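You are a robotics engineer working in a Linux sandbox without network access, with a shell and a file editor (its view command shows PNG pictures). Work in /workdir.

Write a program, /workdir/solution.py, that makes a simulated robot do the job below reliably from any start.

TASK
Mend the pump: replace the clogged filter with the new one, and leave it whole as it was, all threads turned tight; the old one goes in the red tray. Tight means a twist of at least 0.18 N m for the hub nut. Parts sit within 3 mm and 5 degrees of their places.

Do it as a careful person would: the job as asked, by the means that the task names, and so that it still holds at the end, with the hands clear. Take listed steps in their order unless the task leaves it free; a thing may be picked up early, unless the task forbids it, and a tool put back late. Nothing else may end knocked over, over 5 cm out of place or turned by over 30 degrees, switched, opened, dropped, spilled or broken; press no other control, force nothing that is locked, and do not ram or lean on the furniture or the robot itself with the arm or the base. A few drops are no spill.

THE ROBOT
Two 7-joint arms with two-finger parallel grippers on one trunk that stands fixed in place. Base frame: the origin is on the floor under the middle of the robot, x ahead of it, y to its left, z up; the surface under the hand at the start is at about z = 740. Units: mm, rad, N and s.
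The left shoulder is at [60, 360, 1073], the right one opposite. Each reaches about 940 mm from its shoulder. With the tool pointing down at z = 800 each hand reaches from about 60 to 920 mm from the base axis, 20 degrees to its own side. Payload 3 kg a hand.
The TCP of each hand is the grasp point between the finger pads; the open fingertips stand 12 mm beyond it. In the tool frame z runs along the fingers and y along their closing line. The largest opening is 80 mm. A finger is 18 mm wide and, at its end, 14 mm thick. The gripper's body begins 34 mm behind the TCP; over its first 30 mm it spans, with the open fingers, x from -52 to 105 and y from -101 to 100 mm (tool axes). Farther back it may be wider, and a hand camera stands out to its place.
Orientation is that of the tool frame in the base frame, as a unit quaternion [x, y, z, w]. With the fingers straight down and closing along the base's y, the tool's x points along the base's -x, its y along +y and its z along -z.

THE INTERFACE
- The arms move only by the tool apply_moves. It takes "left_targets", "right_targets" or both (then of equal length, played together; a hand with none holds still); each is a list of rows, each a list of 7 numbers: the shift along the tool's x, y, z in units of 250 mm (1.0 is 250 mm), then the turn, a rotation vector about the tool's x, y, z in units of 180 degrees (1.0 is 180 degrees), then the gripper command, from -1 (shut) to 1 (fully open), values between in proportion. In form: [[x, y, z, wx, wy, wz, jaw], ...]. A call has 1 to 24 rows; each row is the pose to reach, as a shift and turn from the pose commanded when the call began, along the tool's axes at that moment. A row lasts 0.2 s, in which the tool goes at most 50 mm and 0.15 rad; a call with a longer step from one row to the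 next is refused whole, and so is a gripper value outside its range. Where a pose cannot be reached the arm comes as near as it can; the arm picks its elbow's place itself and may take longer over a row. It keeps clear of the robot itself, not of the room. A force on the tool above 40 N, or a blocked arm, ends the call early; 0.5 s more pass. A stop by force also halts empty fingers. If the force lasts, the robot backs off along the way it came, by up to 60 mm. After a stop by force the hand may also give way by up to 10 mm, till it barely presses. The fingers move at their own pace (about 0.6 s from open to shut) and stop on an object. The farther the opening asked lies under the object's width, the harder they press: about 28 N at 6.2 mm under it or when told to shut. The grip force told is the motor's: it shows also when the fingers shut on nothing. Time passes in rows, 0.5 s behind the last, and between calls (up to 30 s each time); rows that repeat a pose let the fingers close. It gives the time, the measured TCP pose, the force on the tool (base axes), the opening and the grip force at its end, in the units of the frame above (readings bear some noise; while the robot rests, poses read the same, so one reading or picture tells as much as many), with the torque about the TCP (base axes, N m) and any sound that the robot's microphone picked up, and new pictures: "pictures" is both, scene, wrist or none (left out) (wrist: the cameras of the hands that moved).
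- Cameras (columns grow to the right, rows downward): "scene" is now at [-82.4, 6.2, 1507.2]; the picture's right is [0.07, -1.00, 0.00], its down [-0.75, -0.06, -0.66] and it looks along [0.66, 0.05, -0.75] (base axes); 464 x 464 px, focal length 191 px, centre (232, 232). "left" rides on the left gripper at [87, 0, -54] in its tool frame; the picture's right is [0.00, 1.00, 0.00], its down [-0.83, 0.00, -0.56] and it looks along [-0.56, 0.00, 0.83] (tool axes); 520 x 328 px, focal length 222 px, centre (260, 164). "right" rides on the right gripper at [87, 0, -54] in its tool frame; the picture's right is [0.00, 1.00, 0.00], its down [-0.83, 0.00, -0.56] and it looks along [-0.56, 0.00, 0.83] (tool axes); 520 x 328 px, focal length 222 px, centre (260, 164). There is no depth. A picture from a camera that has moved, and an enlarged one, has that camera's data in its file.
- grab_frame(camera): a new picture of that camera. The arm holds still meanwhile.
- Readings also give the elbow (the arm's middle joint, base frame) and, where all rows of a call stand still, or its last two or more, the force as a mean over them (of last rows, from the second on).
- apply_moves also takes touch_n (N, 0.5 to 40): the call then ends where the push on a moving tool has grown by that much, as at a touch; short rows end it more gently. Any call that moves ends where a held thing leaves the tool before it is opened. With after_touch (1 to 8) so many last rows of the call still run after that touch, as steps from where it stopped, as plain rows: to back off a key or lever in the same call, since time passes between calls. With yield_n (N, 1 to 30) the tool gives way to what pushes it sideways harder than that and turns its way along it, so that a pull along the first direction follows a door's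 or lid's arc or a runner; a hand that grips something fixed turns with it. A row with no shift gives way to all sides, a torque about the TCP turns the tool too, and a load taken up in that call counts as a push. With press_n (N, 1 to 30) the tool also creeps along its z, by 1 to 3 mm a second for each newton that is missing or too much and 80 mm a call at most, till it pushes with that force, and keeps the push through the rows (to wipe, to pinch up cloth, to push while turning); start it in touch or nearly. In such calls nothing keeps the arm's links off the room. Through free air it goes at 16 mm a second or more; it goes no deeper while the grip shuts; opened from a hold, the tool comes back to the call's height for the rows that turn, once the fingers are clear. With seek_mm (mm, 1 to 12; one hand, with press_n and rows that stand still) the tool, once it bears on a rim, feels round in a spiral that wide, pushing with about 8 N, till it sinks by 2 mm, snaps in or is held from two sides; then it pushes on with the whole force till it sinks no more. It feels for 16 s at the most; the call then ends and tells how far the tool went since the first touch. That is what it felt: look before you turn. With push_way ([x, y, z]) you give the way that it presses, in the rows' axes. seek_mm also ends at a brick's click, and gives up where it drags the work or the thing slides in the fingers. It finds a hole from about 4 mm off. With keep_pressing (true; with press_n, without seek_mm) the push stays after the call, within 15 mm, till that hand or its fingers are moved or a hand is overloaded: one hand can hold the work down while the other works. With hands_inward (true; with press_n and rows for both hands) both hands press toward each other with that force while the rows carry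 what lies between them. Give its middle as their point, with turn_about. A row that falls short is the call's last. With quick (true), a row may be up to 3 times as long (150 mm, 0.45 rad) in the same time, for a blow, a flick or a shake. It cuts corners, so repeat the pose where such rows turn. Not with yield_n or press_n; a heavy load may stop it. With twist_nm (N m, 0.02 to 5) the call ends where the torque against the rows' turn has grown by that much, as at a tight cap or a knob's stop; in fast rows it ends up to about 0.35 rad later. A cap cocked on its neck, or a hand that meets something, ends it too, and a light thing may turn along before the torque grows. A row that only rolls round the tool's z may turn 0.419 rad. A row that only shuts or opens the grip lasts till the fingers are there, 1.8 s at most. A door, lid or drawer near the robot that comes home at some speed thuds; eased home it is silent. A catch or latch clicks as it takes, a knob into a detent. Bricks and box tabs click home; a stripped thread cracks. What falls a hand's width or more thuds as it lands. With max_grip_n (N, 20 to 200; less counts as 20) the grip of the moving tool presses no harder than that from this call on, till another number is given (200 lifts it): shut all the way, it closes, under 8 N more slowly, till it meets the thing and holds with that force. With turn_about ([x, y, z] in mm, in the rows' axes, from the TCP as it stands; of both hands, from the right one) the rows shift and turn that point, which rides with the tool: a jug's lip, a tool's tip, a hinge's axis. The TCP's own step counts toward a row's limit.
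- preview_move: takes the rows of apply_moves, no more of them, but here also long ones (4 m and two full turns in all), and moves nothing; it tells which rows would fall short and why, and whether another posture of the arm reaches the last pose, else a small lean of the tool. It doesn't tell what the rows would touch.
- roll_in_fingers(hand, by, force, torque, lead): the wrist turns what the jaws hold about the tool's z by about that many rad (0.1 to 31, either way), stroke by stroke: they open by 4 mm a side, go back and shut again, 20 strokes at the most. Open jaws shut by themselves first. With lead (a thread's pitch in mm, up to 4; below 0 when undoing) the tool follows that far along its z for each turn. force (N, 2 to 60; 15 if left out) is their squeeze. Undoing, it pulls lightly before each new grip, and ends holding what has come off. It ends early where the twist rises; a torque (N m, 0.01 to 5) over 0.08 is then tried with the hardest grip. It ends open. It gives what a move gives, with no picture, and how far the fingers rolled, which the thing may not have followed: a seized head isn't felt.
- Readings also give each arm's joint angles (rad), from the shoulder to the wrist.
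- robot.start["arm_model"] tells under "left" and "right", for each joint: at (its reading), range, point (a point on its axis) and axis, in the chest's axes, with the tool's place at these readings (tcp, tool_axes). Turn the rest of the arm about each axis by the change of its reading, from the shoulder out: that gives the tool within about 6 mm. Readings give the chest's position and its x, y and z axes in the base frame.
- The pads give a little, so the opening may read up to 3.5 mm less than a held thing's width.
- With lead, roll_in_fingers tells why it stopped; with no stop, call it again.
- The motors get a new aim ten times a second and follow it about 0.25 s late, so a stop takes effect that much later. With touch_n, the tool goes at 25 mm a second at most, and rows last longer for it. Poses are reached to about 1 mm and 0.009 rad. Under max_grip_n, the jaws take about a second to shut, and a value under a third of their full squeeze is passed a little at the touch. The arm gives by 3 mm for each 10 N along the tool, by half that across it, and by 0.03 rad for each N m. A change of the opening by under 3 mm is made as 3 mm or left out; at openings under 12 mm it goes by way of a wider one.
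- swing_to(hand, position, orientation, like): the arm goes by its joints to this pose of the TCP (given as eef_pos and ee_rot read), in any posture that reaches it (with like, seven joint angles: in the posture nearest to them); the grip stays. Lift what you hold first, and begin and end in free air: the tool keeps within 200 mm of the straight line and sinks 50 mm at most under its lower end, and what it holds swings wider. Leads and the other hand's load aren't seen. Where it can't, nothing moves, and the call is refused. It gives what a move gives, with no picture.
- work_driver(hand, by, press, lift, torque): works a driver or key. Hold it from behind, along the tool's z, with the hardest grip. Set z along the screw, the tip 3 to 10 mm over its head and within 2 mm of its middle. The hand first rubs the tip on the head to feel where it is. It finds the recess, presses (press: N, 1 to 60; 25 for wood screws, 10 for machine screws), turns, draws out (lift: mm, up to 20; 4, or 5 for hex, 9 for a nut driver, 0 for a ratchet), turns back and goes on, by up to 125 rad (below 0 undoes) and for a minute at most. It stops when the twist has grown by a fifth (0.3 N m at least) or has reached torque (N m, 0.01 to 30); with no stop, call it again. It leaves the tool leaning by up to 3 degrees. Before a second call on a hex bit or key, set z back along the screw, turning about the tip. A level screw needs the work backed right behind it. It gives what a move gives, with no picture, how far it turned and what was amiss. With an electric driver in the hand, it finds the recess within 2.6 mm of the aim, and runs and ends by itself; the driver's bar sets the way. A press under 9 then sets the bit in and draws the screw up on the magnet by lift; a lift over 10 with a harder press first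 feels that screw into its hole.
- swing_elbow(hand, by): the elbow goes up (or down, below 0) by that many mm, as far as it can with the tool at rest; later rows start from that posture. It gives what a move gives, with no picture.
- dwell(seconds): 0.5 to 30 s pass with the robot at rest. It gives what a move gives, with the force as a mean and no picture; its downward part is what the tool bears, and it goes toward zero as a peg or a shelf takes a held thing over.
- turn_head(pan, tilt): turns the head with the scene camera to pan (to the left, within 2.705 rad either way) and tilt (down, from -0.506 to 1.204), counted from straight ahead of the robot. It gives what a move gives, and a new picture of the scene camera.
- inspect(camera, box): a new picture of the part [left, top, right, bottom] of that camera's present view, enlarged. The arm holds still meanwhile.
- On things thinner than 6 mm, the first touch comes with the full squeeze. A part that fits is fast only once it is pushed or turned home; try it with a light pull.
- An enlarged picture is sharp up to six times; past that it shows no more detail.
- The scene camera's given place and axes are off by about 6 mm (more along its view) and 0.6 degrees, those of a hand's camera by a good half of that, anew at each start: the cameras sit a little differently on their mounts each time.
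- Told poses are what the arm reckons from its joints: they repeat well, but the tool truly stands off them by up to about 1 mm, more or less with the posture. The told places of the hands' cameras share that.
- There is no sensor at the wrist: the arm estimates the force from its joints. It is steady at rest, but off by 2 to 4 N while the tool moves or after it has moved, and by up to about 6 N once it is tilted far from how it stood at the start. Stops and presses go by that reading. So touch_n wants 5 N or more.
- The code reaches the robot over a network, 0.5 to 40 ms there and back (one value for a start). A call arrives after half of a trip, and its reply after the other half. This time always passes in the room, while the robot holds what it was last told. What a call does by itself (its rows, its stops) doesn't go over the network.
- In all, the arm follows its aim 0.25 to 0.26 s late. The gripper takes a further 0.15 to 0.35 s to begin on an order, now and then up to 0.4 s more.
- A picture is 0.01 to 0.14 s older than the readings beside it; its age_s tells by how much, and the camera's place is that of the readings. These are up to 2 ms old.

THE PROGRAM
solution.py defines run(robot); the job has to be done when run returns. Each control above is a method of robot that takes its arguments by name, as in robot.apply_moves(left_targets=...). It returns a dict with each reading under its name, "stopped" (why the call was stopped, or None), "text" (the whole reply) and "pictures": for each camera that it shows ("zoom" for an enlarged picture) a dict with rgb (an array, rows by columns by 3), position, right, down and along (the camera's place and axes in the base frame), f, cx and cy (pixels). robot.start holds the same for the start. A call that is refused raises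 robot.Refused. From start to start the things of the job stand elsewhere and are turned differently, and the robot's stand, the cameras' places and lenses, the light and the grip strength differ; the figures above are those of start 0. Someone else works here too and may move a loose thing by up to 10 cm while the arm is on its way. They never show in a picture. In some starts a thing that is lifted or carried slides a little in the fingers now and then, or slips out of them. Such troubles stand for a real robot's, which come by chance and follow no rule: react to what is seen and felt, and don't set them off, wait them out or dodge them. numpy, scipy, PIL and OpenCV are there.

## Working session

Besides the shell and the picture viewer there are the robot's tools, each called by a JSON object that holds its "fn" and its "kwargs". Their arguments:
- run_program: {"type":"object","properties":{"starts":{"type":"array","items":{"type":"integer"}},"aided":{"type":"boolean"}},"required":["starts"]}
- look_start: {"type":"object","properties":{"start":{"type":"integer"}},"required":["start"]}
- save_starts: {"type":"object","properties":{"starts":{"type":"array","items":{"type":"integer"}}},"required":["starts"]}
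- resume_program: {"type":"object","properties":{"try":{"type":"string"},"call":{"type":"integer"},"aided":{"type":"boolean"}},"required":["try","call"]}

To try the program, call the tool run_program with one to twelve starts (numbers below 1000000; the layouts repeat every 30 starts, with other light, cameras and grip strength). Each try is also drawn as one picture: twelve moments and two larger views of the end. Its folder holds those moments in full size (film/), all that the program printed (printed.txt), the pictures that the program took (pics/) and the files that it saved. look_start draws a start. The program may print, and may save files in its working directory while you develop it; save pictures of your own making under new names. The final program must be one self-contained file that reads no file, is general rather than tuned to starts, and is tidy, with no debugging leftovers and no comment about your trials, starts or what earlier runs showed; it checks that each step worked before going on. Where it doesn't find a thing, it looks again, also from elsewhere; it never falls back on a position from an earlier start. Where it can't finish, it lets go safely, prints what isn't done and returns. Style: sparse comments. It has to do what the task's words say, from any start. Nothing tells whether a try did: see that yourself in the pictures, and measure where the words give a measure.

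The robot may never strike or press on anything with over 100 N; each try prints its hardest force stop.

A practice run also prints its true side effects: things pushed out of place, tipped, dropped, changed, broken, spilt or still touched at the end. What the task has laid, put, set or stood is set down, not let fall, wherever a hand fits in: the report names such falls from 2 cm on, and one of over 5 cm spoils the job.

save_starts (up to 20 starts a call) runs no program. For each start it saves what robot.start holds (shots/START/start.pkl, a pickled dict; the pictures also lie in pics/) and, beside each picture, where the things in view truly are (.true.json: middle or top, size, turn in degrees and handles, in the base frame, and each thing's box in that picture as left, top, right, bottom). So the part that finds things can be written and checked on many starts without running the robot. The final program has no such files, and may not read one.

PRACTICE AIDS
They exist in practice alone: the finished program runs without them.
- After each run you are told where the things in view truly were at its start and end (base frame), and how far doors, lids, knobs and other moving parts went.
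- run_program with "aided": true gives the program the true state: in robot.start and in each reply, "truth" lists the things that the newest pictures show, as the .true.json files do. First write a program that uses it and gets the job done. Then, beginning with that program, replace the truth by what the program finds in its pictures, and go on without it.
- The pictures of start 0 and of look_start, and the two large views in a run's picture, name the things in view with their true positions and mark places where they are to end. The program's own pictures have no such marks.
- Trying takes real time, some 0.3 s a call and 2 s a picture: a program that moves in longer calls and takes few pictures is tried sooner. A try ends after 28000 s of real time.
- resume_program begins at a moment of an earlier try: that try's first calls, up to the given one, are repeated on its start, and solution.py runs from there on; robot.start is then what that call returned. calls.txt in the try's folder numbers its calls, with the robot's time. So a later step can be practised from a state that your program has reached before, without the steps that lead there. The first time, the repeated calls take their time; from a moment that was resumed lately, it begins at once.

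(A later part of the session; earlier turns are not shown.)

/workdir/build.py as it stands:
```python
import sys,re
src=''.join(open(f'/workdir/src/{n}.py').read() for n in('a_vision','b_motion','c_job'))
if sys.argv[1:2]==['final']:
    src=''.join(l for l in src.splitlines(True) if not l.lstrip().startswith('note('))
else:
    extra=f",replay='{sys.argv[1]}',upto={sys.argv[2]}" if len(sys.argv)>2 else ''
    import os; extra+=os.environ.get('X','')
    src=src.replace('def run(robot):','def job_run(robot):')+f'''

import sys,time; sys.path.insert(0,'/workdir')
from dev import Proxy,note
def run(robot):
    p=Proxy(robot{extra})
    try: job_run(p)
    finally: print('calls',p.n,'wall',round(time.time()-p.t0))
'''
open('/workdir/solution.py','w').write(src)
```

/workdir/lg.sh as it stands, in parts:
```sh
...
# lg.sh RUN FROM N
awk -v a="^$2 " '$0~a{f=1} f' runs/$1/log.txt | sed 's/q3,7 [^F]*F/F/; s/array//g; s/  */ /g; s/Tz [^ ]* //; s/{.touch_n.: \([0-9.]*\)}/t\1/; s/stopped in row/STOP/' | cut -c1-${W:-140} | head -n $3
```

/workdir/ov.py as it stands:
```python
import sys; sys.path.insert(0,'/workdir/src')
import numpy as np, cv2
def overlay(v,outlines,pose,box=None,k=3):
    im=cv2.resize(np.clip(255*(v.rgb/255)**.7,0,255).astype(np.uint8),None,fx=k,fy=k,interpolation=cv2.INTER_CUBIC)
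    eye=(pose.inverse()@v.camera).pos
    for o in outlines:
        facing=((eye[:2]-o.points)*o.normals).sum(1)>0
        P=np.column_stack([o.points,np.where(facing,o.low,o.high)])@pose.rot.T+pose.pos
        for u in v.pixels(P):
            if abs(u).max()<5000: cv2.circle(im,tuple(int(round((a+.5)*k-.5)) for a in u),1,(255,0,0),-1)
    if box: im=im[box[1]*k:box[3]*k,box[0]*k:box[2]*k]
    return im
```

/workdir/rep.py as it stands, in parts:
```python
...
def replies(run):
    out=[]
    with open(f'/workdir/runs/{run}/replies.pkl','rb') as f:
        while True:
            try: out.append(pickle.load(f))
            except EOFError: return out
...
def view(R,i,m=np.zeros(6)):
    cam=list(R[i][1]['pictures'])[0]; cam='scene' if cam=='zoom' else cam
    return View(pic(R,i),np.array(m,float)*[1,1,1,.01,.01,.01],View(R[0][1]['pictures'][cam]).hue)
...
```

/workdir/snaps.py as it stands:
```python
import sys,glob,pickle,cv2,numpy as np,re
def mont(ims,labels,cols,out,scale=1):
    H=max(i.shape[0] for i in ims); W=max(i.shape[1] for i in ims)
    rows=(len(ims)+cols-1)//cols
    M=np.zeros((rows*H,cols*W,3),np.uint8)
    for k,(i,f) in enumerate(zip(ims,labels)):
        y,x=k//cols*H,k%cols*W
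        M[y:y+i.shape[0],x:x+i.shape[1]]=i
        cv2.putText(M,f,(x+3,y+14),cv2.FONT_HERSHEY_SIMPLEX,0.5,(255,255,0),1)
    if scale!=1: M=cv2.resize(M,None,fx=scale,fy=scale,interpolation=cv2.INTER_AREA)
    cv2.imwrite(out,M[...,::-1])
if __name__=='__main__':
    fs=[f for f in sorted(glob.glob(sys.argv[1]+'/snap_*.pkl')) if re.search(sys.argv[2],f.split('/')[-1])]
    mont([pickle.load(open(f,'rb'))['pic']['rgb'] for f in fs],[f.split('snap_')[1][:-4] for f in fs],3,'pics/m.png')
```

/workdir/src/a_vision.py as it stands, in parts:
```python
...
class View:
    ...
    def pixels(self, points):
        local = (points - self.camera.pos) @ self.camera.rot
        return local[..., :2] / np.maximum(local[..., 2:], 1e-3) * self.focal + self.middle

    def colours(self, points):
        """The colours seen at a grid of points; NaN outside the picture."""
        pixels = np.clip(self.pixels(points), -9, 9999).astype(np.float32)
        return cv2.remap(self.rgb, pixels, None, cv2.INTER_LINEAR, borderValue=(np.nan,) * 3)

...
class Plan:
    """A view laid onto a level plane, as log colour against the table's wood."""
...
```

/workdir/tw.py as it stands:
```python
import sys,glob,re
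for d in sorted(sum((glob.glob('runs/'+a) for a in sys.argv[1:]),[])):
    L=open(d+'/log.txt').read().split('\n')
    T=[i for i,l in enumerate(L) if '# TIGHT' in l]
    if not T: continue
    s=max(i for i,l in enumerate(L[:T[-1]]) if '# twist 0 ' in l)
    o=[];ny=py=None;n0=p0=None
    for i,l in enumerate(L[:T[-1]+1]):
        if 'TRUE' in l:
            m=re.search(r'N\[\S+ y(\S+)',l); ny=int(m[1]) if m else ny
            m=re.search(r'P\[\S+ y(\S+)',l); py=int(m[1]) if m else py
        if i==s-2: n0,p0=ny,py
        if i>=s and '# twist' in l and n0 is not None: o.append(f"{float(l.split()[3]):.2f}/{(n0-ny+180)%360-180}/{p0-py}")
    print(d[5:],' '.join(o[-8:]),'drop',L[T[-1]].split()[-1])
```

```bash
cd /workdir; grep -c "# CLEAR" runs/036_*/log.txt; grep -E "# (SLIP|SEEK|PARKED|RIM|CLEAR)" runs/036_*/log.txt | cut -c1-160; python3 tw.py '036*'; grep -E "passed|force" runs/036_start49/log.txt | cut -c1-220 | head
```

```text
runs/036_start43/log.txt:0
runs/036_start44/log.txt:0
runs/036_start45/log.txt:0
runs/036_start46/log.txt:0
runs/036_start47/log.txt:0
runs/036_start48/log.txt:0
runs/036_start49/log.txt:0
runs/036_start50/log.txt:0
runs/036_start48/log.txt:  # SLIP new filter [534.2 329.8 905.4]
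runs/036_start49/log.txt:  # SLIP hub nut [492.9 -86.5 891.1]
036_start43 0.17/2/0 0.12/4/0 0.23/7/0 0.27/9/0 0.32/11/0 0.29/13/0 0.27/16/0 0.45/18/0 drop 0.48
036_start44 0.29/2/0 0.30/5/0 0.13/7/0 0.43/9/0 0.40/11/0 0.41/13/0 drop 0.32
036_start45 0.05/0/0 0.14/0/0 0.24/0/0 0.30/3/0 0.28/5/0 0.33/7/0 0.38/9/0 0.40/11/0 drop 0.5
036_start46 0.16/7/0 0.23/9/0 0.08/11/0 0.11/14/0 0.38/15/0 0.28/18/0 0.43/20/0 0.30/21/0 drop 0.32
036_start47 0.08/4/0 0.18/7/0 0.22/9/0 0.08/11/0 0.22/14/0 0.30/16/0 0.40/18/0 0.48/20/0 drop 0.48
036_start48 0.22/17/0 0.10/17/0 0.02/17/0 -0.04/17/0 0.38/17/0 0.47/19/0 0.34/21/0 0.34/23/0 drop 0.27
036_start49 0.13/16/0 0.24/18/0 0.37/20/0 0.28/22/0 0.28/25/0 0.32/27/0 0.41/28/0 0.39/29/0 drop 0.53
036_start50 0.10/1/0 0.12/1/0 0.11/1/0 0.06/1/0 0.10/1/0 0.06/1/0 0.45/2/0 0.51/4/0 drop 0.5
84 137.7 set_down>lower>feel r 20 {'touch_n': 7.0} [451.3, -109.6, 754.7] q3,7 0.183 -0.058 F [-0.2, -1.0, -0.2] Tz 0.1 g 32.0 stopped in row 20 (right hand): the force on the tool change
85 139.0 set_down>lower>feel r 3 {'touch_n': 7.0} [451.4, -109.7, 754.6] q3,7 0.183 -0.058 F [-0.3, -1.3, 0.1] Tz 0.01 g 32.0 stopped in row 3 (right hand): the force on the tool changed
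167 252.7 thread_on>lower>feel l 5 {'touch_n': 7.0} [687.5, 16.0, 851.6] q3,7 0.204 0.066 F [1.0, 0.8, -3.0] Tz 0.35 g 41.4 stopped in row 5 (left hand): the force on the tool changed 
174 264.4 mount>push_filter_on>go l 7  [687.3, 15.4, 837.4] q3,7 0.197 0.068 F [0.2, 0.1, 1.2] Tz 0.4 g 31.3 stopped in row 3 (left hand): the force on the tool passed i
191 290.7 thread_on>lower>feel r 14 {'touch_n': 7.0} [688.1, 17.1, 860.3] q3,7 0.257 -0.518 F [-0.4, -0.3, -0.5] Tz 0.06 g 41.8 stopped in row 12 (right hand): the force on the tool change
193 294.4 lay_arm_on>lower>feel r 8 {'touch_n': 7.0} [688.1, 17.0, 842.2] q3,7 0.255 -0.52 F [-0.5, -0.1, -0.7] Tz 0.13 g 41.8 stopped in row 8 (right hand): the force on the tool changed
211 316.7 thread_on>lower>feel r 8 {'touch_n': 7.0} [688.1, 17.6, 876.0] q3,7 0.222 -0.195 F [1.0, 0.0, 0.1] Tz 0.11 g 31.7 stopped in row 7 (right hand): the force on the tool changed
212 318.3 thread_on>lower>feel r 5 {'touch_n': 7.0} [687.1, 16.4, 868.9] q3,7 0.225 -0.206 F [-0.5, 0.1, 0.0] Tz 0.18 g 31.7 stopped in row 5 (right hand): the force on the tool changed
```

View /workdir/runs/036_start49/film.png

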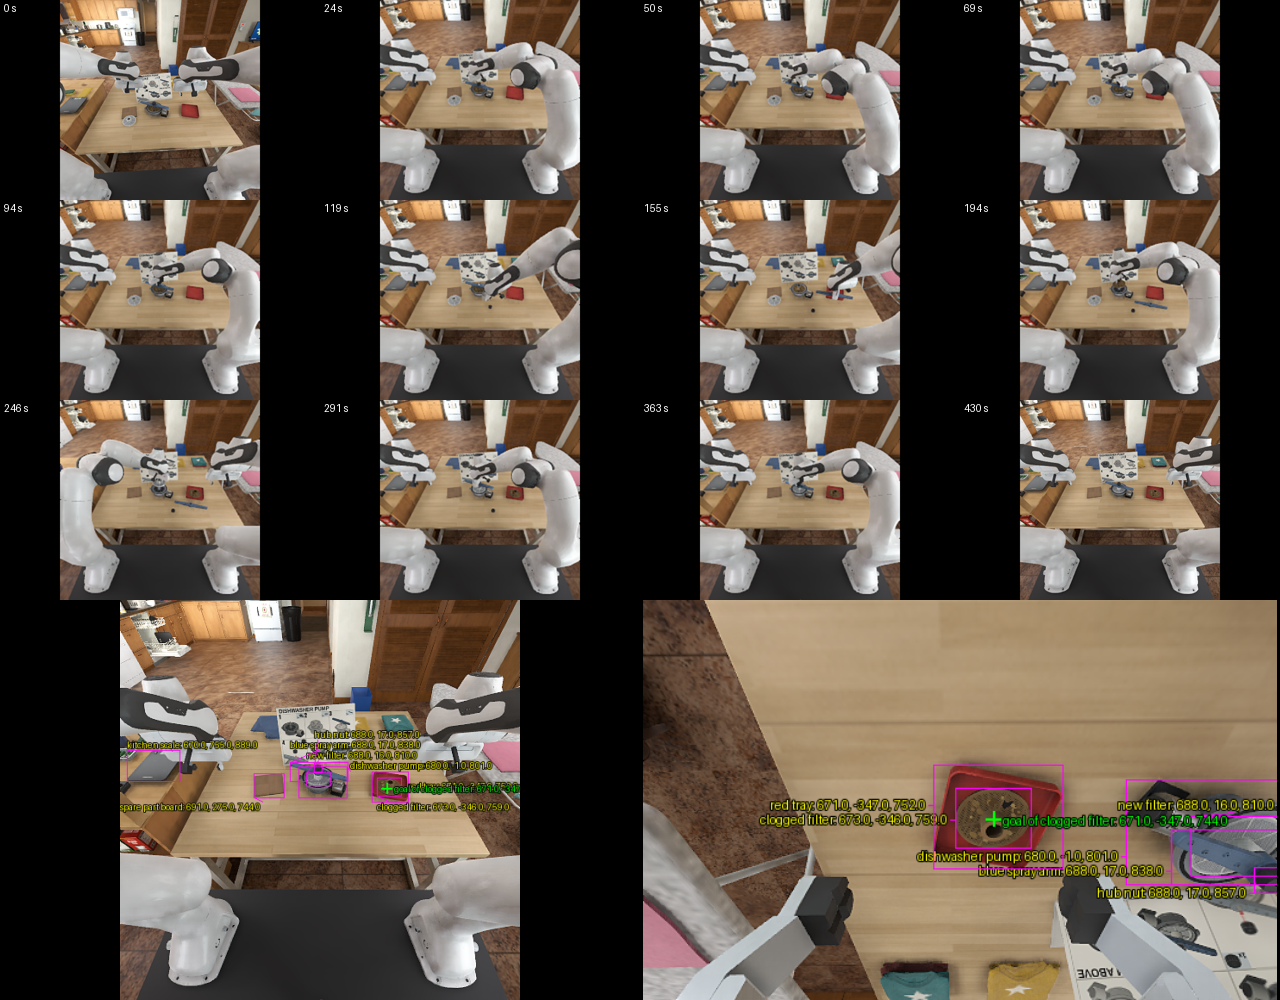

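```bash
cd /workdir && X=",drop={'hub nut':.95},salt=5" python3 build.py && tail -n 5 solution.py; cat drops.py
```

```text
from dev import Proxy,note
def run(robot):
    p=Proxy(robot,drop={'hub nut':.95},salt=5)
    try: job_run(p)
    finally: print('calls',p.n,'wall',round(time.time()-p.t0))
import sys,glob,re
for d in sorted(sum((glob.glob('runs/'+a) for a in sys.argv[1:]),[])):
    L=open(d+'/log.txt').read().split('\n'); o=[]
    for i,l in enumerate(L):
        if '# SLIP' in l:
            k={'hub':'N','spr':'A','new':'F','clo':'O'}[l.split()[2][:3]]
            j=next((j for j in range(i,len(L)) if '# grip' in L[j]),len(L)-1)
            e=next((j for j in range(i,len(L)) if '>grip' in L[j] or 'tip_' in L[j]),len(L)-1)
            t=[m for x in L[max(i-3,0):e] for m in re.findall(k+r'(\[\S+ y\S+ t\d+)',x)]
            n=[x.split()[0] for x in L[:i] if x[:1].isdigit()][-1]; n2=[x.split()[0] for x in L[:j] if x[:1].isdigit()][-1]
            o.append(f"{k}{'' if any('DROP' in x for x in L[i-4:i]) else '*'}@{n}+{int(n2)-int(n)} {t[-1] if t else ''}")
    print(d[5:],open(d+'/printed.txt').read()[:32].split('\n')[0],'|',' | '.join(o))
```

{"fn": "run_program", "kwargs": {"starts": [51,52,53,54,55,56,57,58,59,60], "aided": true}}

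```text
start 51: the program ran to its end; ended at 212 s after 151 calls; force stops 0; side effects: none; picture: runs/037_start51/film.png
truly, at the start (base frame, mm): dishwasher pump middle [639.0, -81.0, 801.0], turned -77.0 degrees; new filter middle [628.0, 212.0, 763.0], turned 154.0 degrees; blue spray arm middle [635.0, -63.0, 838.0], turned -77.0 degrees; hub nut middle [635.0, -63.0, 857.0], turned -77.0 degrees; clogged filter middle [635.0, -63.0, 809.0], turned -77.0 degrees; dwp scrap top [541.0, -353.0, 744.0], turned -95.0 degrees; spare part board middle [636.0, 171.0, 744.0], turned -101.0 degrees; pump leaflet middle [927.0, 78.0, 873.0], turned -88.0 degrees; red tray middle [541.0, -353.0, 752.0], turned -95.0 degrees
truly, at the end (base frame, mm): dishwasher pump middle [639.0, -81.0, 801.0], turned -77.0 degrees; new filter middle [628.0, 212.0, 763.0], turned 154.0 degrees; blue spray arm middle [635.0, -62.0, 838.0], turned -77.0 degrees; hub nut middle [605.0, -73.0, 813.0], turned -86.0 degrees; clogged filter middle [635.0, -62.0, 809.0], turned -77.0 degrees; dwp scrap top [541.0, -353.0, 744.0], turned -95.0 degrees; red tray middle [541.0, -353.0, 752.0], turned -95.0 degrees; spare part board middle [636.0, 171.0, 744.0], turned -101.0 degrees; kitchen scale middle [620.0, 755.0, 889.0], turned 90.0 degrees
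Stopped: the hub nut is not to be found. Not done: take the hub nut off; take the spray arm off; put the clogged filter in the red tray; fit the new filter; put the spray arm back; screw the hub nut on tight; take the hands clear.
calls 151 wall 266

start 52: the program ran to its end; ended at 276 s after 231 calls; force stops 0; side effects: none; picture: runs/037_start52/film.png
truly, at the start (base frame, mm): dishwasher pump middle [577.0, 78.0, 801.0], turned -56.0 degrees; new filter middle [495.0, 426.0, 763.0], turned -3.0 degrees; blue spray arm middle [567.0, 93.0, 838.0], turned -56.0 degrees; hub nut middle [567.0, 93.0, 857.0], turned -56.0 degrees; clogged filter middle [567.0, 93.0, 809.0], turned -56.0 degrees; dwp scrap top [491.0, -251.0, 744.0], turned -94.0 degrees; red tray middle [491.0, -251.0, 752.0], turned -94.0 degrees; spare part board middle [565.0, 397.0, 744.0], turned -97.0 degrees
truly, at the end (base frame, mm): dishwasher pump middle [577.0, 77.0, 801.0], turned -56.0 degrees; new filter middle [495.0, 426.0, 763.0], turned -3.0 degrees; blue spray arm middle [566.0, 93.0, 838.0], turned -56.0 degrees; hub nut middle [510.0, 79.0, 810.0], turned -3.0 degrees; clogged filter middle [566.0, 93.0, 809.0], turned -56.0 degrees; dwp scrap top [491.0, -251.0, 744.0], turned -94.0 degrees; spare part board middle [565.0, 397.0, 744.0], turned -97.0 degrees; red tray middle [491.0, -251.0, 752.0], turned -94.0 degrees
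Stopped: the hub nut cannot be gripped. Not done: take the hub nut off; take the spray arm off; put the clogged filter in the red tray; fit the new filter; put the spray arm back; screw the hub nut on tight; take the hands clear.
calls 231 wall 373

start 53: the program ran to its end; ended at 475 s after 318 calls; force stops 0; side effects: none; picture: runs/037_start53/film.png
truly, at the start (base frame, mm): dishwasher pump middle [697.0, -42.0, 801.0], turned -122.0 degrees; new filter middle [632.0, 254.0, 763.0], turned 20.0 degrees; blue spray arm middle [707.0, -26.0, 838.0], turned -122.0 degrees; hub nut middle [707.0, -26.0, 857.0], turned -122.0 degrees; clogged filter middle [707.0, -26.0, 809.0], turned -122.0 degrees; dwp scrap top [697.0, -376.0, 744.0], turned -80.0 degrees; red tray middle [697.0, -376.0, 752.0], turned -80.0 degrees; spare part board middle [603.0, 251.0, 744.0], turned -98.0 degrees
truly, at the end (base frame, mm): dishwasher pump middle [696.0, -42.0, 801.0], turned -122.0 degrees; new filter middle [706.0, -25.0, 810.0], turned 3.0 degrees; blue spray arm middle [706.0, -26.0, 838.0], turned -122.0 degrees; hub nut middle [706.0, -26.0, 857.0], turned 124.0 degrees; clogged filter middle [700.0, -375.0, 759.0], turned -149.0 degrees; dwp scrap top [697.0, -376.0, 744.0], turned -80.0 degrees; spare part board middle [603.0, 251.0, 744.0], turned -98.0 degrees; red tray middle [697.0, -376.0, 752.0], turned -80.0 degrees; kitchen scale middle [670.0, 755.0, 889.0], turned 90.0 degrees
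The pump is mended.
calls 318 wall 786

start 54: the program ran to its end; ended at 412 s after 267 calls; force stops 0; side effects: none; picture: runs/037_start54/film.png
truly, at the start (base frame, mm): dishwasher pump middle [565.0, 48.0, 801.0], turned -125.0 degrees; new filter middle [522.0, 375.0, 763.0], turned 109.0 degrees; blue spray arm middle [576.0, 64.0, 838.0], turned -125.0 degrees; hub nut middle [576.0, 64.0, 857.0], turned -125.0 degrees; clogged filter middle [576.0, 64.0, 809.0], turned -125.0 degrees; dwp scrap top [524.0, -239.0, 744.0], turned -120.0 degrees; red tray middle [524.0, -239.0, 752.0], turned -120.0 degrees; spare part board middle [574.0, 312.0, 744.0], turned -98.0 degrees; pump leaflet middle [838.0, 150.0, 873.0], turned -96.0 degrees
truly, at the end (base frame, mm): dishwasher pump middle [564.0, 48.0, 801.0], turned -125.0 degrees; new filter middle [575.0, 63.0, 810.0], turned 55.0 degrees; blue spray arm middle [575.0, 63.0, 838.0], turned -125.0 degrees; hub nut middle [575.0, 63.0, 857.0], turned 69.0 degrees; clogged filter middle [524.0, -239.0, 759.0], turned -155.0 degrees; dwp scrap top [524.0, -239.0, 744.0], turned -120.0 degrees; spare part board middle [574.0, 312.0, 744.0], turned -98.0 degrees; red tray middle [524.0, -239.0, 752.0], turned -120.0 degrees
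The pump is mended.
calls 267 wall 646

start 55: the program ran to its end; ended at 418 s after 265 calls; force stops 1, the hardest at 40 N; side effects: none; picture: runs/037_start55/film.png
truly, at the start (base frame, mm): dishwasher pump middle [610.0, -38.0, 801.0], turned -46.0 degrees; new filter middle [725.0, 243.0, 763.0], turned 75.0 degrees; blue spray arm middle [596.0, -24.0, 838.0], turned -46.0 degrees; hub nut middle [596.0, -24.0, 857.0], turned -46.0 degrees; clogged filter middle [596.0, -24.0, 809.0], turned -46.0 degrees; dwp scrap top [686.0, -375.0, 744.0], turned -108.0 degrees; spare part board middle [657.0, 246.0, 744.0], turned -84.0 degrees; pump leaflet middle [934.0, 75.0, 873.0], turned -86.0 degrees; red tray middle [686.0, -375.0, 752.0], turned -108.0 degrees
truly, at the end (base frame, mm): dishwasher pump middle [610.0, -38.0, 801.0], turned -46.0 degrees; new filter middle [597.0, -25.0, 810.0], turned 76.0 degrees; blue spray arm middle [597.0, -25.0, 838.0], turned -46.0 degrees; hub nut middle [597.0, -24.0, 857.0], turned 161.0 degrees; clogged filter middle [688.0, -376.0, 759.0], turned -81.0 degrees; dwp scrap top [686.0, -375.0, 744.0], turned -108.0 degrees; red tray middle [686.0, -375.0, 752.0], turned -108.0 degrees; spare part board middle [657.0, 246.0, 744.0], turned -84.0 degrees; kitchen scale middle [670.0, 755.0, 889.0], turned 90.0 degrees
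The pump is mended.
calls 265 wall 645

start 56: the program ran to its end; ended at 443 s after 292 calls; force stops 0; side effects: none; picture: runs/037_start56/film.png
truly, at the start (base frame, mm): dishwasher pump middle [574.0, 35.0, 801.0], turned -71.0 degrees; new filter middle [592.0, 380.0, 763.0], turned -2.0 degrees; blue spray arm middle [567.0, 53.0, 838.0], turned -71.0 degrees; hub nut middle [567.0, 53.0, 857.0], turned -71.0 degrees; clogged filter middle [567.0, 53.0, 809.0], turned -71.0 degrees; dwp scrap top [665.0, -271.0, 744.0], turned -119.0 degrees; red tray middle [665.0, -271.0, 752.0], turned -119.0 degrees; spare part board middle [542.0, 331.0, 744.0], turned -92.0 degrees
truly, at the end (base frame, mm): dishwasher pump middle [574.0, 35.0, 801.0], turned -71.0 degrees; new filter middle [568.0, 53.0, 810.0], turned -11.0 degrees; blue spray arm middle [568.0, 53.0, 838.0], turned -70.0 degrees; hub nut middle [407.0, -289.0, 749.0], turned -160.0 degrees; clogged filter middle [667.0, -271.0, 759.0], turned -102.0 degrees; dwp scrap top [665.0, -271.0, 744.0], turned -119.0 degrees; spare part board middle [542.0, 331.0, 744.0], turned -92.0 degrees; red tray middle [665.0, -271.0, 752.0], turned -119.0 degrees
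Stopped: a pose is out of reach. Not done: screw the hub nut on tight; take the hands clear.
calls 292 wall 564

start 57: the program ran to its end; ended at 418 s after 272 calls; force stops 0; side effects: none; picture: runs/037_start57/film.png
truly, at the start (base frame, mm): dishwasher pump middle [566.0, -134.0, 801.0], turned -98.0 degrees; new filter middle [624.0, 123.0, 763.0], turned 160.0 degrees; blue spray arm middle [568.0, -115.0, 838.0], turned -98.0 degrees; hub nut middle [568.0, -115.0, 857.0], turned -98.0 degrees; clogged filter middle [568.0, -115.0, 809.0], turned -98.0 degrees; dwp scrap top [656.0, -484.0, 744.0], turned -62.0 degrees; red tray middle [656.0, -484.0, 752.0], turned -62.0 degrees; spare part board middle [613.0, 170.0, 744.0], turned -88.0 degrees
truly, at the end (base frame, mm): dishwasher pump middle [565.0, -133.0, 801.0], turned -98.0 degrees; new filter middle [568.0, -115.0, 810.0], turned 143.0 degrees; blue spray arm middle [567.0, -114.0, 838.0], turned -98.0 degrees; hub nut middle [567.0, -115.0, 857.0], turned 88.0 degrees; clogged filter middle [657.0, -484.0, 759.0], turned -135.0 degrees; dwp scrap top [656.0, -484.0, 744.0], turned -62.0 degrees; kitchen scale middle [620.0, 655.0, 889.0], turned 90.0 degrees; red tray middle [656.0, -484.0, 752.0], turned -62.0 degrees; spare part board middle [613.0, 170.0, 744.0], turned -88.0 degrees
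The pump is mended.
calls 272 wall 563

start 58: the program ran to its end; ended at 429 s after 280 calls; force stops 0; side effects: none; picture: runs/037_start58/film.png
truly, at the start (base frame, mm): dishwasher pump middle [631.0, 28.0, 801.0], turned -104.0 degrees; new filter middle [575.0, 349.0, 763.0], turned -72.0 degrees; blue spray arm middle [636.0, 47.0, 838.0], turned -104.0 degrees; hub nut middle [636.0, 47.0, 857.0], turned -104.0 degrees; clogged filter middle [636.0, 47.0, 809.0], turned -104.0 degrees; dwp scrap top [661.0, -265.0, 744.0], turned -109.0 degrees; red tray middle [661.0, -265.0, 752.0], turned -109.0 degrees; spare part board middle [566.0, 266.0, 744.0], turned -91.0 degrees
truly, at the end (base frame, mm): dishwasher pump middle [631.0, 29.0, 801.0], turned -104.0 degrees; new filter middle [636.0, 47.0, 810.0], turned -105.0 degrees; blue spray arm middle [636.0, 47.0, 838.0], turned -105.0 degrees; hub nut middle [636.0, 47.0, 857.0], turned 102.0 degrees; clogged filter middle [665.0, -266.0, 759.0], turned -131.0 degrees; dwp scrap top [661.0, -265.0, 744.0], turned -109.0 degrees; spare part board middle [566.0, 266.0, 744.0], turned -91.0 degrees; red tray middle [661.0, -265.0, 752.0], turned -109.0 degrees
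The pump is mended.
calls 280 wall 617

start 59: the program ran to its end; ended at 454 s after 292 calls; force stops 0; side effects: none; picture: runs/037_start59/film.png
truly, at the start (base frame, mm): dishwasher pump middle [530.0, -118.0, 801.0], turned -64.0 degrees; new filter middle [595.0, 198.0, 763.0], turned -128.0 degrees; blue spray arm middle [521.0, -101.0, 838.0], turned -64.0 degrees; hub nut middle [521.0, -101.0, 857.0], turned -64.0 degrees; clogged filter middle [521.0, -101.0, 809.0], turned -64.0 degrees; dwp scrap top [641.0, -423.0, 744.0], turned -71.0 degrees; spare part board middle [590.0, 132.0, 744.0], turned -91.0 degrees; red tray middle [641.0, -423.0, 752.0], turned -71.0 degrees
truly, at the end (base frame, mm): dishwasher pump middle [529.0, -119.0, 801.0], turned -66.0 degrees; new filter middle [521.0, -102.0, 810.0], turned 174.0 degrees; blue spray arm middle [521.0, -101.0, 838.0], turned -66.0 degrees; hub nut middle [521.0, -102.0, 857.0], turned 135.0 degrees; clogged filter middle [643.0, -423.0, 759.0], turned -101.0 degrees; dwp scrap top [641.0, -423.0, 744.0], turned -71.0 degrees; kitchen scale middle [620.0, 655.0, 889.0], turned 90.0 degrees; red tray middle [641.0, -423.0, 752.0], turned -71.0 degrees; spare part board middle [590.0, 132.0, 744.0], turned -91.0 degrees
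The pump is mended.
calls 292 wall 668

start 60: the program ran to its end; ended at 459 s after 293 calls; force stops 0; side effects: none; picture: runs/037_start60/film.png
truly, at the start (base frame, mm): dishwasher pump middle [585.0, 19.0, 801.0], turned -125.0 degrees; new filter middle [736.0, 318.0, 763.0], turned 151.0 degrees; blue spray arm middle [596.0, 35.0, 838.0], turned -125.0 degrees; hub nut middle [596.0, 35.0, 857.0], turned -125.0 degrees; clogged filter middle [596.0, 35.0, 809.0], turned -125.0 degrees; dwp scrap top [642.0, -278.0, 744.0], turned -85.0 degrees; spare part board middle [662.0, 315.0, 744.0], turned -99.0 degrees; red tray middle [642.0, -278.0, 752.0], turned -85.0 degrees
truly, at the end (base frame, mm): dishwasher pump middle [585.0, 19.0, 801.0], turned -125.0 degrees; new filter middle [596.0, 34.0, 810.0], turned 114.0 degrees; blue spray arm middle [596.0, 34.0, 838.0], turned -126.0 degrees; hub nut middle [596.0, 34.0, 857.0], turned 34.0 degrees; clogged filter middle [643.0, -279.0, 759.0], turned -153.0 degrees; dwp scrap top [642.0, -278.0, 744.0], turned -85.0 degrees; spare part board middle [662.0, 315.0, 744.0], turned -99.0 degrees; red tray middle [642.0, -278.0, 752.0], turned -85.0 degrees; iron heat dial middle [491.0, -835.0, 939.0], turned to 0.0 degrees (shut 0.0, open 270.0)
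truly, parts that move: iron heat dial turns from 0 (shut) to 270 (open) degrees: 0 at the start, 0 to 0 on the way, 0 at the end
The pump is mended.
calls 293 wall 637
```

```bash
cd /workdir; python3 drops.py '037*'; for s in 51 52 56; do echo == $s; n=$(grep -n "# SLIP" runs/037_start$s/log.txt | tail -n 1 | cut -d: -f1); tail -n +$((n-4)) runs/037_start$s/log.txt | sed 's/q3,7 [^F]*F/F/; s/array//g; s/  */ /g; s/Tz [^ ]* //' | cut -c1-170 | head -n 42; done
```

```text
037_start51 Stopped: the hub nut is not to b | N@65+86 [605,-73,813] y-86 t90
037_start52 Stopped: the hub nut cannot be g | N@71+160 [510,79,810] y-3 t170
037_start53 The pump is mended. | N*@70+9 [707,-26,864] y148 t0
037_start54 The pump is mended. | 
037_start55 The pump is mended. | 
037_start56 Stopped: a pose is out of reach. | N@69+14 [515,-229,749] y132 t0 | N@212+80 [538,-86,749] y-176 t180
037_start57 The pump is mended. | N@68+16 [328,-77,749] y144 t0
037_start58 The pump is mended. | N@65+13 [395,1,749] y136 t0 | N@206+9 [636,47,864] y127 t0
037_start59 The pump is mended. | N@66+19 [293,-76,749] y-176 t0 | F*@172+11 [596,198,763] y-129 t0
037_start60 The pump is mended. | N@202+17 [595,35,864] y92 t0
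== 51
 TRUE N[635,-63,881] y-43 t1 f871
 # DROP hub nut
65 108.4 carry>travel>go r 8 [538.5, -47.0, 888.8] F [-1.0, 1.0, -0.8] g 41.8 the held thing left the tool (injected)
 TRUE N[605,-73,813] y-86 t90 f792
 # SLIP hub nut [538.5 -47. 888.8]
66 109.6 remove_nut>open r 1 [538.4, -47.0, 889.0] F [-1.1, 0.8, -1.0] g 79.7 
67 113.5 look_from>travel>go r 17 [538.1, -46.4, 900.8] F [-0.4, 1.0, -0.7] g 79.7 
68 grab_frame right vantages>look_from>look
69 115.2 look_from>travel>go r 4 [493.1, -77.6, 999.8] F [0.3, 0.4, -1.1] g 79.7 
70 grab_frame right vantages>look_from>look
 # spindle hub nut [634.75 -62.72 769.31] [0.28]
 # spindle hub nut [634.76 -62.71 791.43] [0.21]
71 inspect scene aims>hints>overview
72 118.4 look_from>travel>go r 6 [695.1, -118.1, 959.2] F [-1.0, 0.6, -0.8] g 79.7 
73 grab_frame right vantages>look_from>look
74 120.0 look_from>travel>go r 4 [693.7, -21.8, 960.5] F [0.4, 0.2, -2.0] g 79.7 
75 grab_frame right vantages>look_from>look
76 121.3 look_from>travel>go r 2 [694.9, -61.7, 959.0] F [0.8, 0.4, -0.8] g 79.7 
77 grab_frame right vantages>look_from>look
78 123.4 look_from>travel>go r 6 [493.3, -42.0, 1021.7] F [-0.8, -0.5, -1.5] g 79.7 
79 grab_frame right vantages>look_from>look
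80 125.1 look_from>travel>go r 5 [540.1, -21.9, 888.2] F [-0.2, 0.9, -0.7] g 79.7 
81 grab_frame right identify_nut>look_from>look
82 inspect right find>identify_nut>close_up
 # lie 0.17 [641.95 19.34 757.46] 90 [0.17 0.14 0.12 0.12 0.08 0. ]
83 127.2 look_from>travel>go r 7 [599.8, -59.7, 889.1] F [-0.3, 0.5, 0.5] g 79.7 
84 grab_frame right identify_nut>look_from>look
85 129.2 look_from>travel>go r 7 [667.7, -41.0, 888.9] F [-2.1, 0.3, -1.2] g 79.7 
86 grab_frame right identify_nut>look_from>look
87 inspect right find>identify_nut>close_up
 # lie 0.17 [646.55 34.37 758.07] 92 [0.17 0.15 0.14 0.12 0.11 0.07]
88 133.7 look_from>travel>go r 19 [525.8, 46.5, 889.3] F [0.2, 0.3, -1.4] g 79.7 
89 grab_frame right identify_nut>look_from>look
 # spindle hub nut [634.73 -62.72 766.81] [0.28]
90 137.3 look_from>travel>go r 10 [480.1, -308.9, 1019.8] F [0.1, -1.1, -1.5] g 79.7 
91 grab_frame right vantages>look_from>look
92 139.2 look_from>travel>go r 6 [609.7, -204.3, 888.6] F [-0.9, -0.4, -0.7] g 79.7 
93 grab_frame right identify_nut>look_from>look
94 141.1 look_from>travel>go r 7 [654.0, -259.4, 889.9] F [-1.0, 0.6, -1.3] g 79.7 
95 grab_frame right identify_nut>look_from>look
96 143.1 look_from>travel>go r 7 [722.9, -266.1, 888.5] F [-1.0, 0.1, -1.7] g 79.7 
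97 grab_frame right identify_nut>look_from>look
== 52
 TRUE N[567,92,884] y-139 t0 f875
 # DROP hub nut
71 119.3 carry>travel>go r 5 [491.4, 69.1, 889.5] F [0.2, 0.9, 0.4] g 42.2 the held thing left the tool (injected)
 TRUE N[510,79,810] y-3 t170 f797 O[566,93,809] y-56 t0 f794
 # SLIP hub nut [491.4 69.1 889.5]
72 120.4 remove_nut>open r 1 [492.0, 69.1, 889.5] F [0.0, 1.2, 0.3] g 80.2 
73 124.9 look_from>travel>go r 20 [492.5, 69.1, 900.6] F [0.4, 0.2, -0.5] g 80.2 
74 grab_frame right vantages>look_from>look
75 126.6 look_from>travel>go r 4 [452.5, 30.0, 999.2] F [-0.5, 1.6, -0.4] g 80.2 
76 grab_frame right vantages>look_from>look
77 inspect scene aims>hints>overview
78 129.3 look_from>travel>go r 5 [497.0, 151.6, 960.1] F [-1.0, 1.1, -0.1] g 80.2 
79 grab_frame right vantages>look_from>look
80 131.0 pick>travel>go r 4 [507.9, 78.4, 889.7] F [-0.1, 0.2, 1.4] g 55.1 
81 132.1 pick>travel>go r 3 [506.9, 78.9, 865.5] F [-0.3, 0.5, 0.1] g 55.1 
82 grab_frame right remove_nut>pick>look
 # pick hub nut [507.36 78.86 797.28] None
83 133.6 look_from>travel>go r 2 [506.8, 78.9, 889.6] F [0.1, 1.2, -1.3] g 80.2 
84 134.8 look_from>travel>go r 4 [507.1, 79.6, 899.8] F [-0.4, 1.1, 0.0] g 80.2 
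85 grab_frame right vantages>look_from>look
86 136.7 look_from>travel>go r 4 [467.6, 40.3, 1000.6] F [-1.1, 1.6, -0.2] g 80.2 
87 grab_frame right vantages>look_from>look
88 inspect scene aims>hints>overview
89 139.8 look_from>travel>go r 7 [627.2, -126.0, 959.5] F [-1.5, 1.3, 0.1] g 80.2 
90 grab_frame right vantages>look_from>look
91 141.0 look_from>travel>go r 2 [626.2, -101.0, 960.5] F [-1.4, 0.5, 0.3] g 80.2 
92 grab_frame right vantages>look_from>look
93 143.7 look_from>travel>go r 8 [496.9, 151.7, 960.6] F [-1.8, 1.0, -1.5] g 80.2 
94 grab_frame right vantages>look_from>look
95 145.4 pick>travel>go r 4 [508.5, 77.7, 889.4] F [-1.6, 0.9, 0.2] g 55.1 
96 146.5 pick>travel>go r 3 [506.2, 78.8, 866.6] F [-0.6, 0.8, 0.1] g 55.1 
97 grab_frame right remove_nut>pick>look
 # pick hub nut [507.08 78.61 797.25] None
98 147.4 look_from>travel>go r 2 [506.5, 78.7, 888.3] F [-0.5, 1.7, -1.5] g 80.2 
99 148.8 look_from>travel>go r 4 [507.2, 78.7, 900.6] F [-0.4, 1.1, -0.5] g 80.2 
100 grab_frame right vantages>look_from>look
101 150.5 look_from>travel>go r 4 [467.6, 40.6, 999.9] F [-1.2, 0.6, -0.6] g 80.2 
102 grab_frame right vantages>look_from>look
103 inspect scene aims>hints>overview
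104 153.8 look_from>travel>go r 7 [627.2, -124.5, 959.9] F [-0.5, 1.4, 0.5] g 80.2 
105 grab_frame right vantages>look_from>look
106 155.1 look_from>travel>go r 2 [626.4, -100.8, 960.3] F [-0.5, 0.6, -0.8] g 80.2 
== 56
 TRUE N[513,-226,886] y132 t0 f877
 # DROP hub nut
212 316.0 carry>travel>go r 8 [567.3, 53.3, 890.0] F [0.1, 1.2, 0.2] g 41.9 the held thing left the tool (injected)
 TRUE N[538,-86,749] y-176 t180 f740
 # SLIP hub nut [567.3 53.3 890. ]
213 317.4 fit_nut>open r 1 [567.2, 53.1, 889.8] F [0.3, 1.0, 0.2] g 80.0 
214 318.7 look_from>travel>go r 4 [566.9, 52.6, 900.3] F [-0.4, -1.2, -0.5] g 80.0 
215 grab_frame right vantages>look_from>look
216 320.3 look_from>travel>go r 4 [524.9, 18.6, 1000.3] F [-1.3, 0.4, -0.1] g 80.0 
217 grab_frame right vantages>look_from>look
218 322.1 look_from>travel>go r 6 [458.7, -131.8, 888.2] F [-0.2, 1.3, 1.8] g 80.0 
219 grab_frame right identify_nut>look_from>look
220 inspect right find>identify_nut>close_up
 # lie 0.94 [536.33 -86.38 760.15] 179 [0.94 0.12 0.12 0.08 0.04 0.04]
221 323.7 tip_nut>travel>go r 4 [524.5, -93.5, 889.4] F [-0.8, -0.4, 0.2] g 54.9 
222 325.8 tip_nut>travel>go r 8 [524.2, -94.9, 789.7] F [0.5, -0.3, -0.8] g 54.9 
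223 329.7 find_astray>tip_nut>feel r 17 {'touch_n': 7.0} [533.6, -87.8, 757.2] F [0.5, -0.1, -0.4] g 54.9 
224 331.4 find_astray>tip_nut>shut r 1 [533.4, -87.7, 757.3] F [-0.6, 1.1, -0.1] g 30.7 
 TRUE N[538,-86,750] y-176 t180 f740
225 332.7 tip_nut>lift>go r 4 [534.0, -87.1, 777.5] F [-1.2, 0.3, -1.6] g 30.7 
 TRUE N[538,-85,770] y-176 t180 f760
226 inspect scene tip_nut>free_place>overview
227 334.1 tip_nut>travel>go r 4 [533.1, -87.1, 899.9] F [0.6, 1.3, 1.2] g 30.7 
 TRUE N[537,-85,892] y-176 t180 f883
228 339.0 tip_nut>travel>go r 22 [410.0, -342.9, 900.8] F [-0.8, 0.2, 1.4] g 30.7 
 TRUE N[410,-343,892] y-31 t160 f875
229 343.0 tip_nut>travel>go r 8 [411.4, -342.3, 900.3] F [-0.5, 1.1, 1.2] g 30.7 
 TRUE N[418,-343,894] y-58 t110 f870
230 343.7 tip_nut>travel>go r 9 [411.4, -342.3, 900.3] F [-0.5, 1.1, 1.1] g 30.7 right hand out of reach, approached as far as the arm can=row 1 (row 1: the arm would mee
231 344.4 give_up>open l 1 [480.1, 400.8, 1038.8] F [1.1, 0.4, 0.7] g 79.7 
232 345.4 rest>travel>go l 2 [480.1, 399.8, 1040.2] F [0.6, 0.3, 0.9] g 79.7 
233 346.7 give_up>lift>go r 4 [411.4, -342.7, 920.3] F [-1.3, 0.6, 0.0] g 30.7 
 TRUE N[418,-343,914] y-58 t110 f890
234 inspect scene give_up>free_place>overview
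235 351.8 carry>travel>go r 22 [333.8, -23.0, 899.5] F [0.2, 0.5, -0.1] g 30.7 
 TRUE N[335,-22,891] y-142 t160 f874
236 353.9 carry>travel>go r 8 [335.4, -23.7, 801.0] F [1.1, -1.2, 1.3] g 30.7 
 TRUE N[337,-23,792] y-142 t160 f775
237 grab_frame right park>set_down>look
 # load None
238 358.8 set_down>lower>feel r 20 {'touch_n': 7.0} [335.5, -23.4, 762.8] F [0.3, -2.5, 5.6] g 30.7 
 TRUE N[337,-22,754] y-141 t161 f738
```

```bash
cd /workdir && cat rep.py; cat mont.py; ls runs/037_start51/pics | head -40; sed -n '/^230 /p' runs/037_start56/log.txt
```

```text
import pickle,sys,numpy as np
def replies(run):
    out=[]
    with open(f'/workdir/runs/{run}/replies.pkl','rb') as f:
        while True:
            try: out.append(pickle.load(f))
            except EOFError: return out
sys.path.insert(0,'/workdir/src')
import a_vision
a_vision.note=lambda *a: None
from a_vision import *
from ov import overlay
from snaps import mont
np.set_printoptions(precision=2,suppress=True,linewidth=170)
def pic(R,i): return list(R[i][1]['pictures'].values())[0]
def view(R,i,m=np.zeros(6)):
    cam=list(R[i][1]['pictures'])[0]; cam='scene' if cam=='zoom' else cam
    return View(pic(R,i),np.array(m,float)*[1,1,1,.01,.01,.01],View(R[0][1]['pictures'][cam]).hue)
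def tool(R,i,h): r=R[i][1]; return Pose(np.array(r[h+'_eef_pos'],float),Rotation.from_quat(r[h+'_ee_rot']).as_matrix()@DOWN)
import sys,cv2,numpy as np
out=sys.argv[1]; cols=int(sys.argv[2]); fs=sys.argv[3:]
ims=[cv2.imread(f) for f in fs]
H=max(i.shape[0] for i in ims); W=max(i.shape[1] for i in ims)
rows=(len(ims)+cols-1)//cols
M=np.zeros((rows*H,cols*W,3),np.uint8)
for k,(i,f) in enumerate(zip(ims,fs)):
    y,x=k//cols*H,k%cols*W
    M[y:y+i.shape[0],x:x+i.shape[1]]=i
    cv2.putText(M,'/'.join(f.replace('pics/','').split('/')[-2:])[:-4],(x+3,y+12),cv2.FONT_HERSHEY_SIMPLEX,0.4,(0,255,255),1)
cv2.imwrite(out,M)
000_left.json
000_left.png
000_right.json
000_right.png
000_scene.json
000_scene.png
003_scene.json
003_scene.png
004_zoom.json
004_zoom.png
006_right.json
006_right.png
008_right.json
008_right.png
011_right.json
011_right.png
013_right.json
013_right.png
015_right.json
015_right.png
018_right.json
018_right.png
022_right.json
022_right.png
079_zoom.json
079_zoom.png
085_right.json
085_right.png
087_right.json
087_right.png
088_zoom.json
088_zoom.png
091_right.json
091_right.png
093_right.json
093_right.png
095_right.json
095_right.png
098_right.json
098_right.png
230 343.7 tip_nut>travel>go r 9  [411.4, -342.3, 900.3] q3,7 -1.112 -0.766 F [-0.5, 1.1, 1.1] Tz -0.26 g 30.7  right hand out of reach, approached as far as the arm can=row 1 (row 1: the arm would meet the robot's body; short by 14.0 mm and 0.0 rad)
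```

```bash
cd /workdir && cat > tz.py <<'EOF'
from rep import *
import cv2
ims=[]
for run,calls,p in(('037_start51',(68,70,81,84),(605,-73,813)),('037_start52',(74,76,79,82),(510,79,810))):
    R=replies(run)
    for c in calls:
        v=view(R,c); u=v.pixels(np.array(p,float)).astype(int)
        im=np.pad(v.rgb.astype(np.uint8),((200,200),(200,200),(0,0)))[u[1]+125:u[1]+275,u[0]+125:u[0]+275]
        ims.append(cv2.resize(im,(330,330),interpolation=cv2.INTER_CUBIC)[...,::-1])
cv2.imwrite('t.png',np.vstack([np.hstack(ims[:4]),np.hstack(ims[4:])]))
EOF
python3 tz.py
```

```text
(no output)
```

View /workdir/t.png

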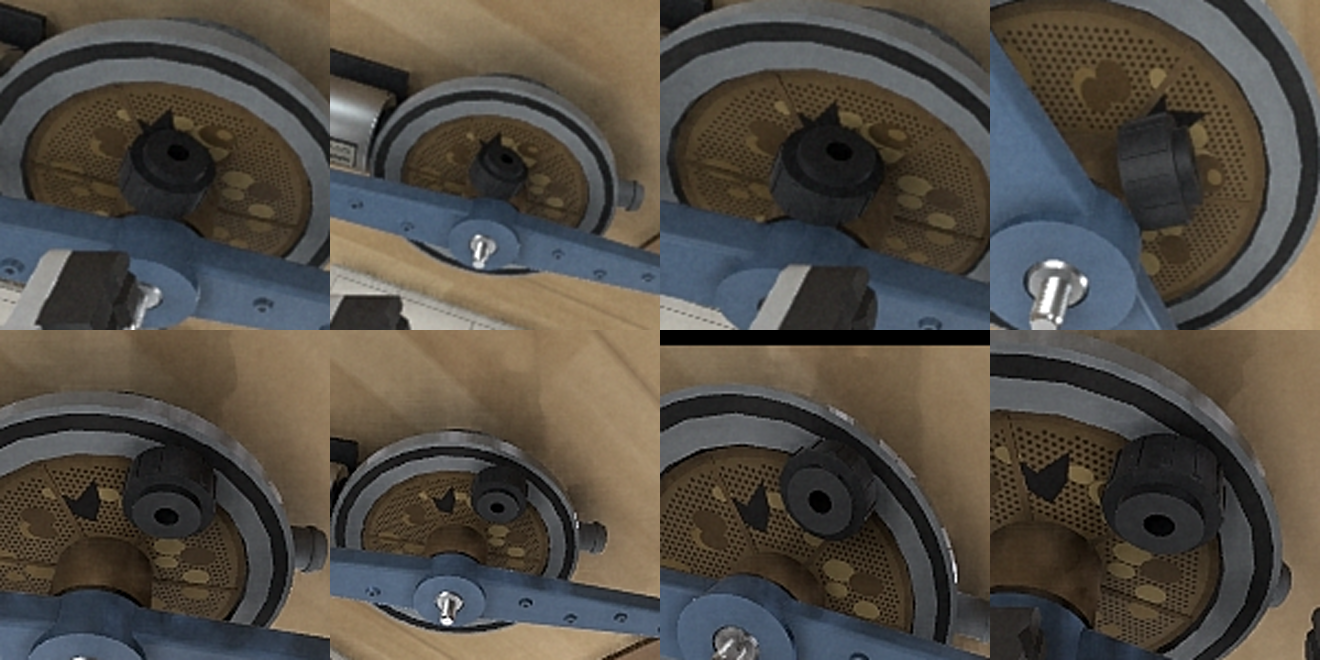

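```bash
cd /workdir && grep -H "tip_nut>feel" runs/0[23]*/log.txt | grep -v "_start.*: *$" | sed 's/runs.//; s/.log.txt//; s/q3,7//; s/F .*//' | awk '{print $1,$(NF-4),$(NF-3),$(NF-2),$(NF-1),$NF}' | head -40; cat ed.py; cat ov.py | head -30
```

```text
023_start21:34 [511.5, 128.9, 763.1] 2.529 -1.48
023_start21:43 [358.3, 101.7, 763.6] 2.155 -1.4
023_start21:44 [358.3, 101.5, 763.6] 2.154 -1.398
023_start21:60 [351.5, 92.3, 756.8] 0.34 -0.92
023_start21:68 [374.2, -201.6, 764.6] 0.56 -0.19
023_start21:69 [374.0, -201.8, 764.6] 0.559 -0.19
024_start21:13 [509.6, 129.1, 762.9] 0.485 -0.723
024_start21:22 [393.9, -22.1, 765.5] 0.733 -0.461
024_start21:23 [394.4, -22.1, 765.4] 0.731 -0.461
024_start21:36 [396.2, -25.5, 757.4] 0.077 -2.189
024_start21:44 [422.4, 157.8, 763.8] -0.545 -0.705
024_start21:45 [422.2, 157.9, 763.8] -0.545 -0.703
024_start21:63 [427.2, 161.9, 760.7] 0.038 -2.063
024_start21:71 [390.5, -62.0, 758.5] 0.099 -0.23
025_start21:85 [509.1, 128.9, 761.6] -0.199 1.918
025_start21:105 [429.8, 236.1, 762.8] -0.161 1.817
025_start21:114 [367.3, 65.7, 758.1] 0.187 -0.429
037_start56:223 [533.6, -87.8, 757.2] -0.007 0.101
037_start56:250 [336.9, -23.4, 756.8] -0.616 -1.974
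037_start56:258 [359.2, 176.4, 764.7] -0.939 -1.306
037_start56:259 [359.2, 176.7, 764.7] -0.941 -1.3
037_start56:279 [359.6, 176.0, 761.3] 0.251 -1.857
037_start56:287 [418.6, -297.7, 788.1] -2.384 -0.302
def edit(p,pairs):
    s=open(p).read()
    for a,b in pairs:
        assert s.count(a)==1,(s.count(a),a)
        s=s.replace(a,b)
    open(p,'w').write(s)
import sys; sys.path.insert(0,'/workdir/src')
import numpy as np, cv2
def overlay(v,outlines,pose,box=None,k=3):
    im=cv2.resize(np.clip(255*(v.rgb/255)**.7,0,255).astype(np.uint8),None,fx=k,fy=k,interpolation=cv2.INTER_CUBIC)
    eye=(pose.inverse()@v.camera).pos
    for o in outlines:
        facing=((eye[:2]-o.points)*o.normals).sum(1)>0
        P=np.column_stack([o.points,np.where(facing,o.low,o.high)])@pose.rot.T+pose.pos
        for u in v.pixels(P):
            if abs(u).max()<5000: cv2.circle(im,tuple(int(round((a+.5)*k-.5)) for a in u),1,(255,0,0),-1)
    if box: im=im[box[1]*k:box[3]*k,box[0]*k:box[2]*k]
    return im
```

```bash
cd /workdir && cat > tz2.py <<'EOF'
from rep import *
import cv2
ims=[]
for run,calls,p in(('037_start51',(68,70,81,84),(635,-62,812)),('037_start52',(74,76,79,82),(566,93,812))):
    R=replies(run)
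    for c in calls:
        v=view(R,c); plan=Plan(v,np.array(p,float),110,812,1.0)
        t=cv2.GaussianBlur(plan.tint,(0,0),1.0)
        br=t[...,2]-t[...,0]
        dark=(t.mean(-1)<-0.55)&(br>0.25)
        d2=cv2.morphologyEx(np.uint8(dark&(br<0.64)),cv2.MORPH_OPEN,cv2.getStructuringElement(cv2.MORPH_ELLIPSE,(15,15)))
        im=np.nan_to_num(v.colours(plan.points)).astype(np.uint8)
        m=np.dstack([dark*255,d2*255,(br>0.64)*255]).astype(np.uint8)
        ims.append(cv2.resize(np.vstack([im,m]),None,fx=1.4,fy=1.4)[...,::-1])
cv2.imwrite('t.png',np.vstack([np.hstack(ims[:4]),np.hstack(ims[4:])]))
EOF
python3 tz2.py
```

```text
(no output)
```

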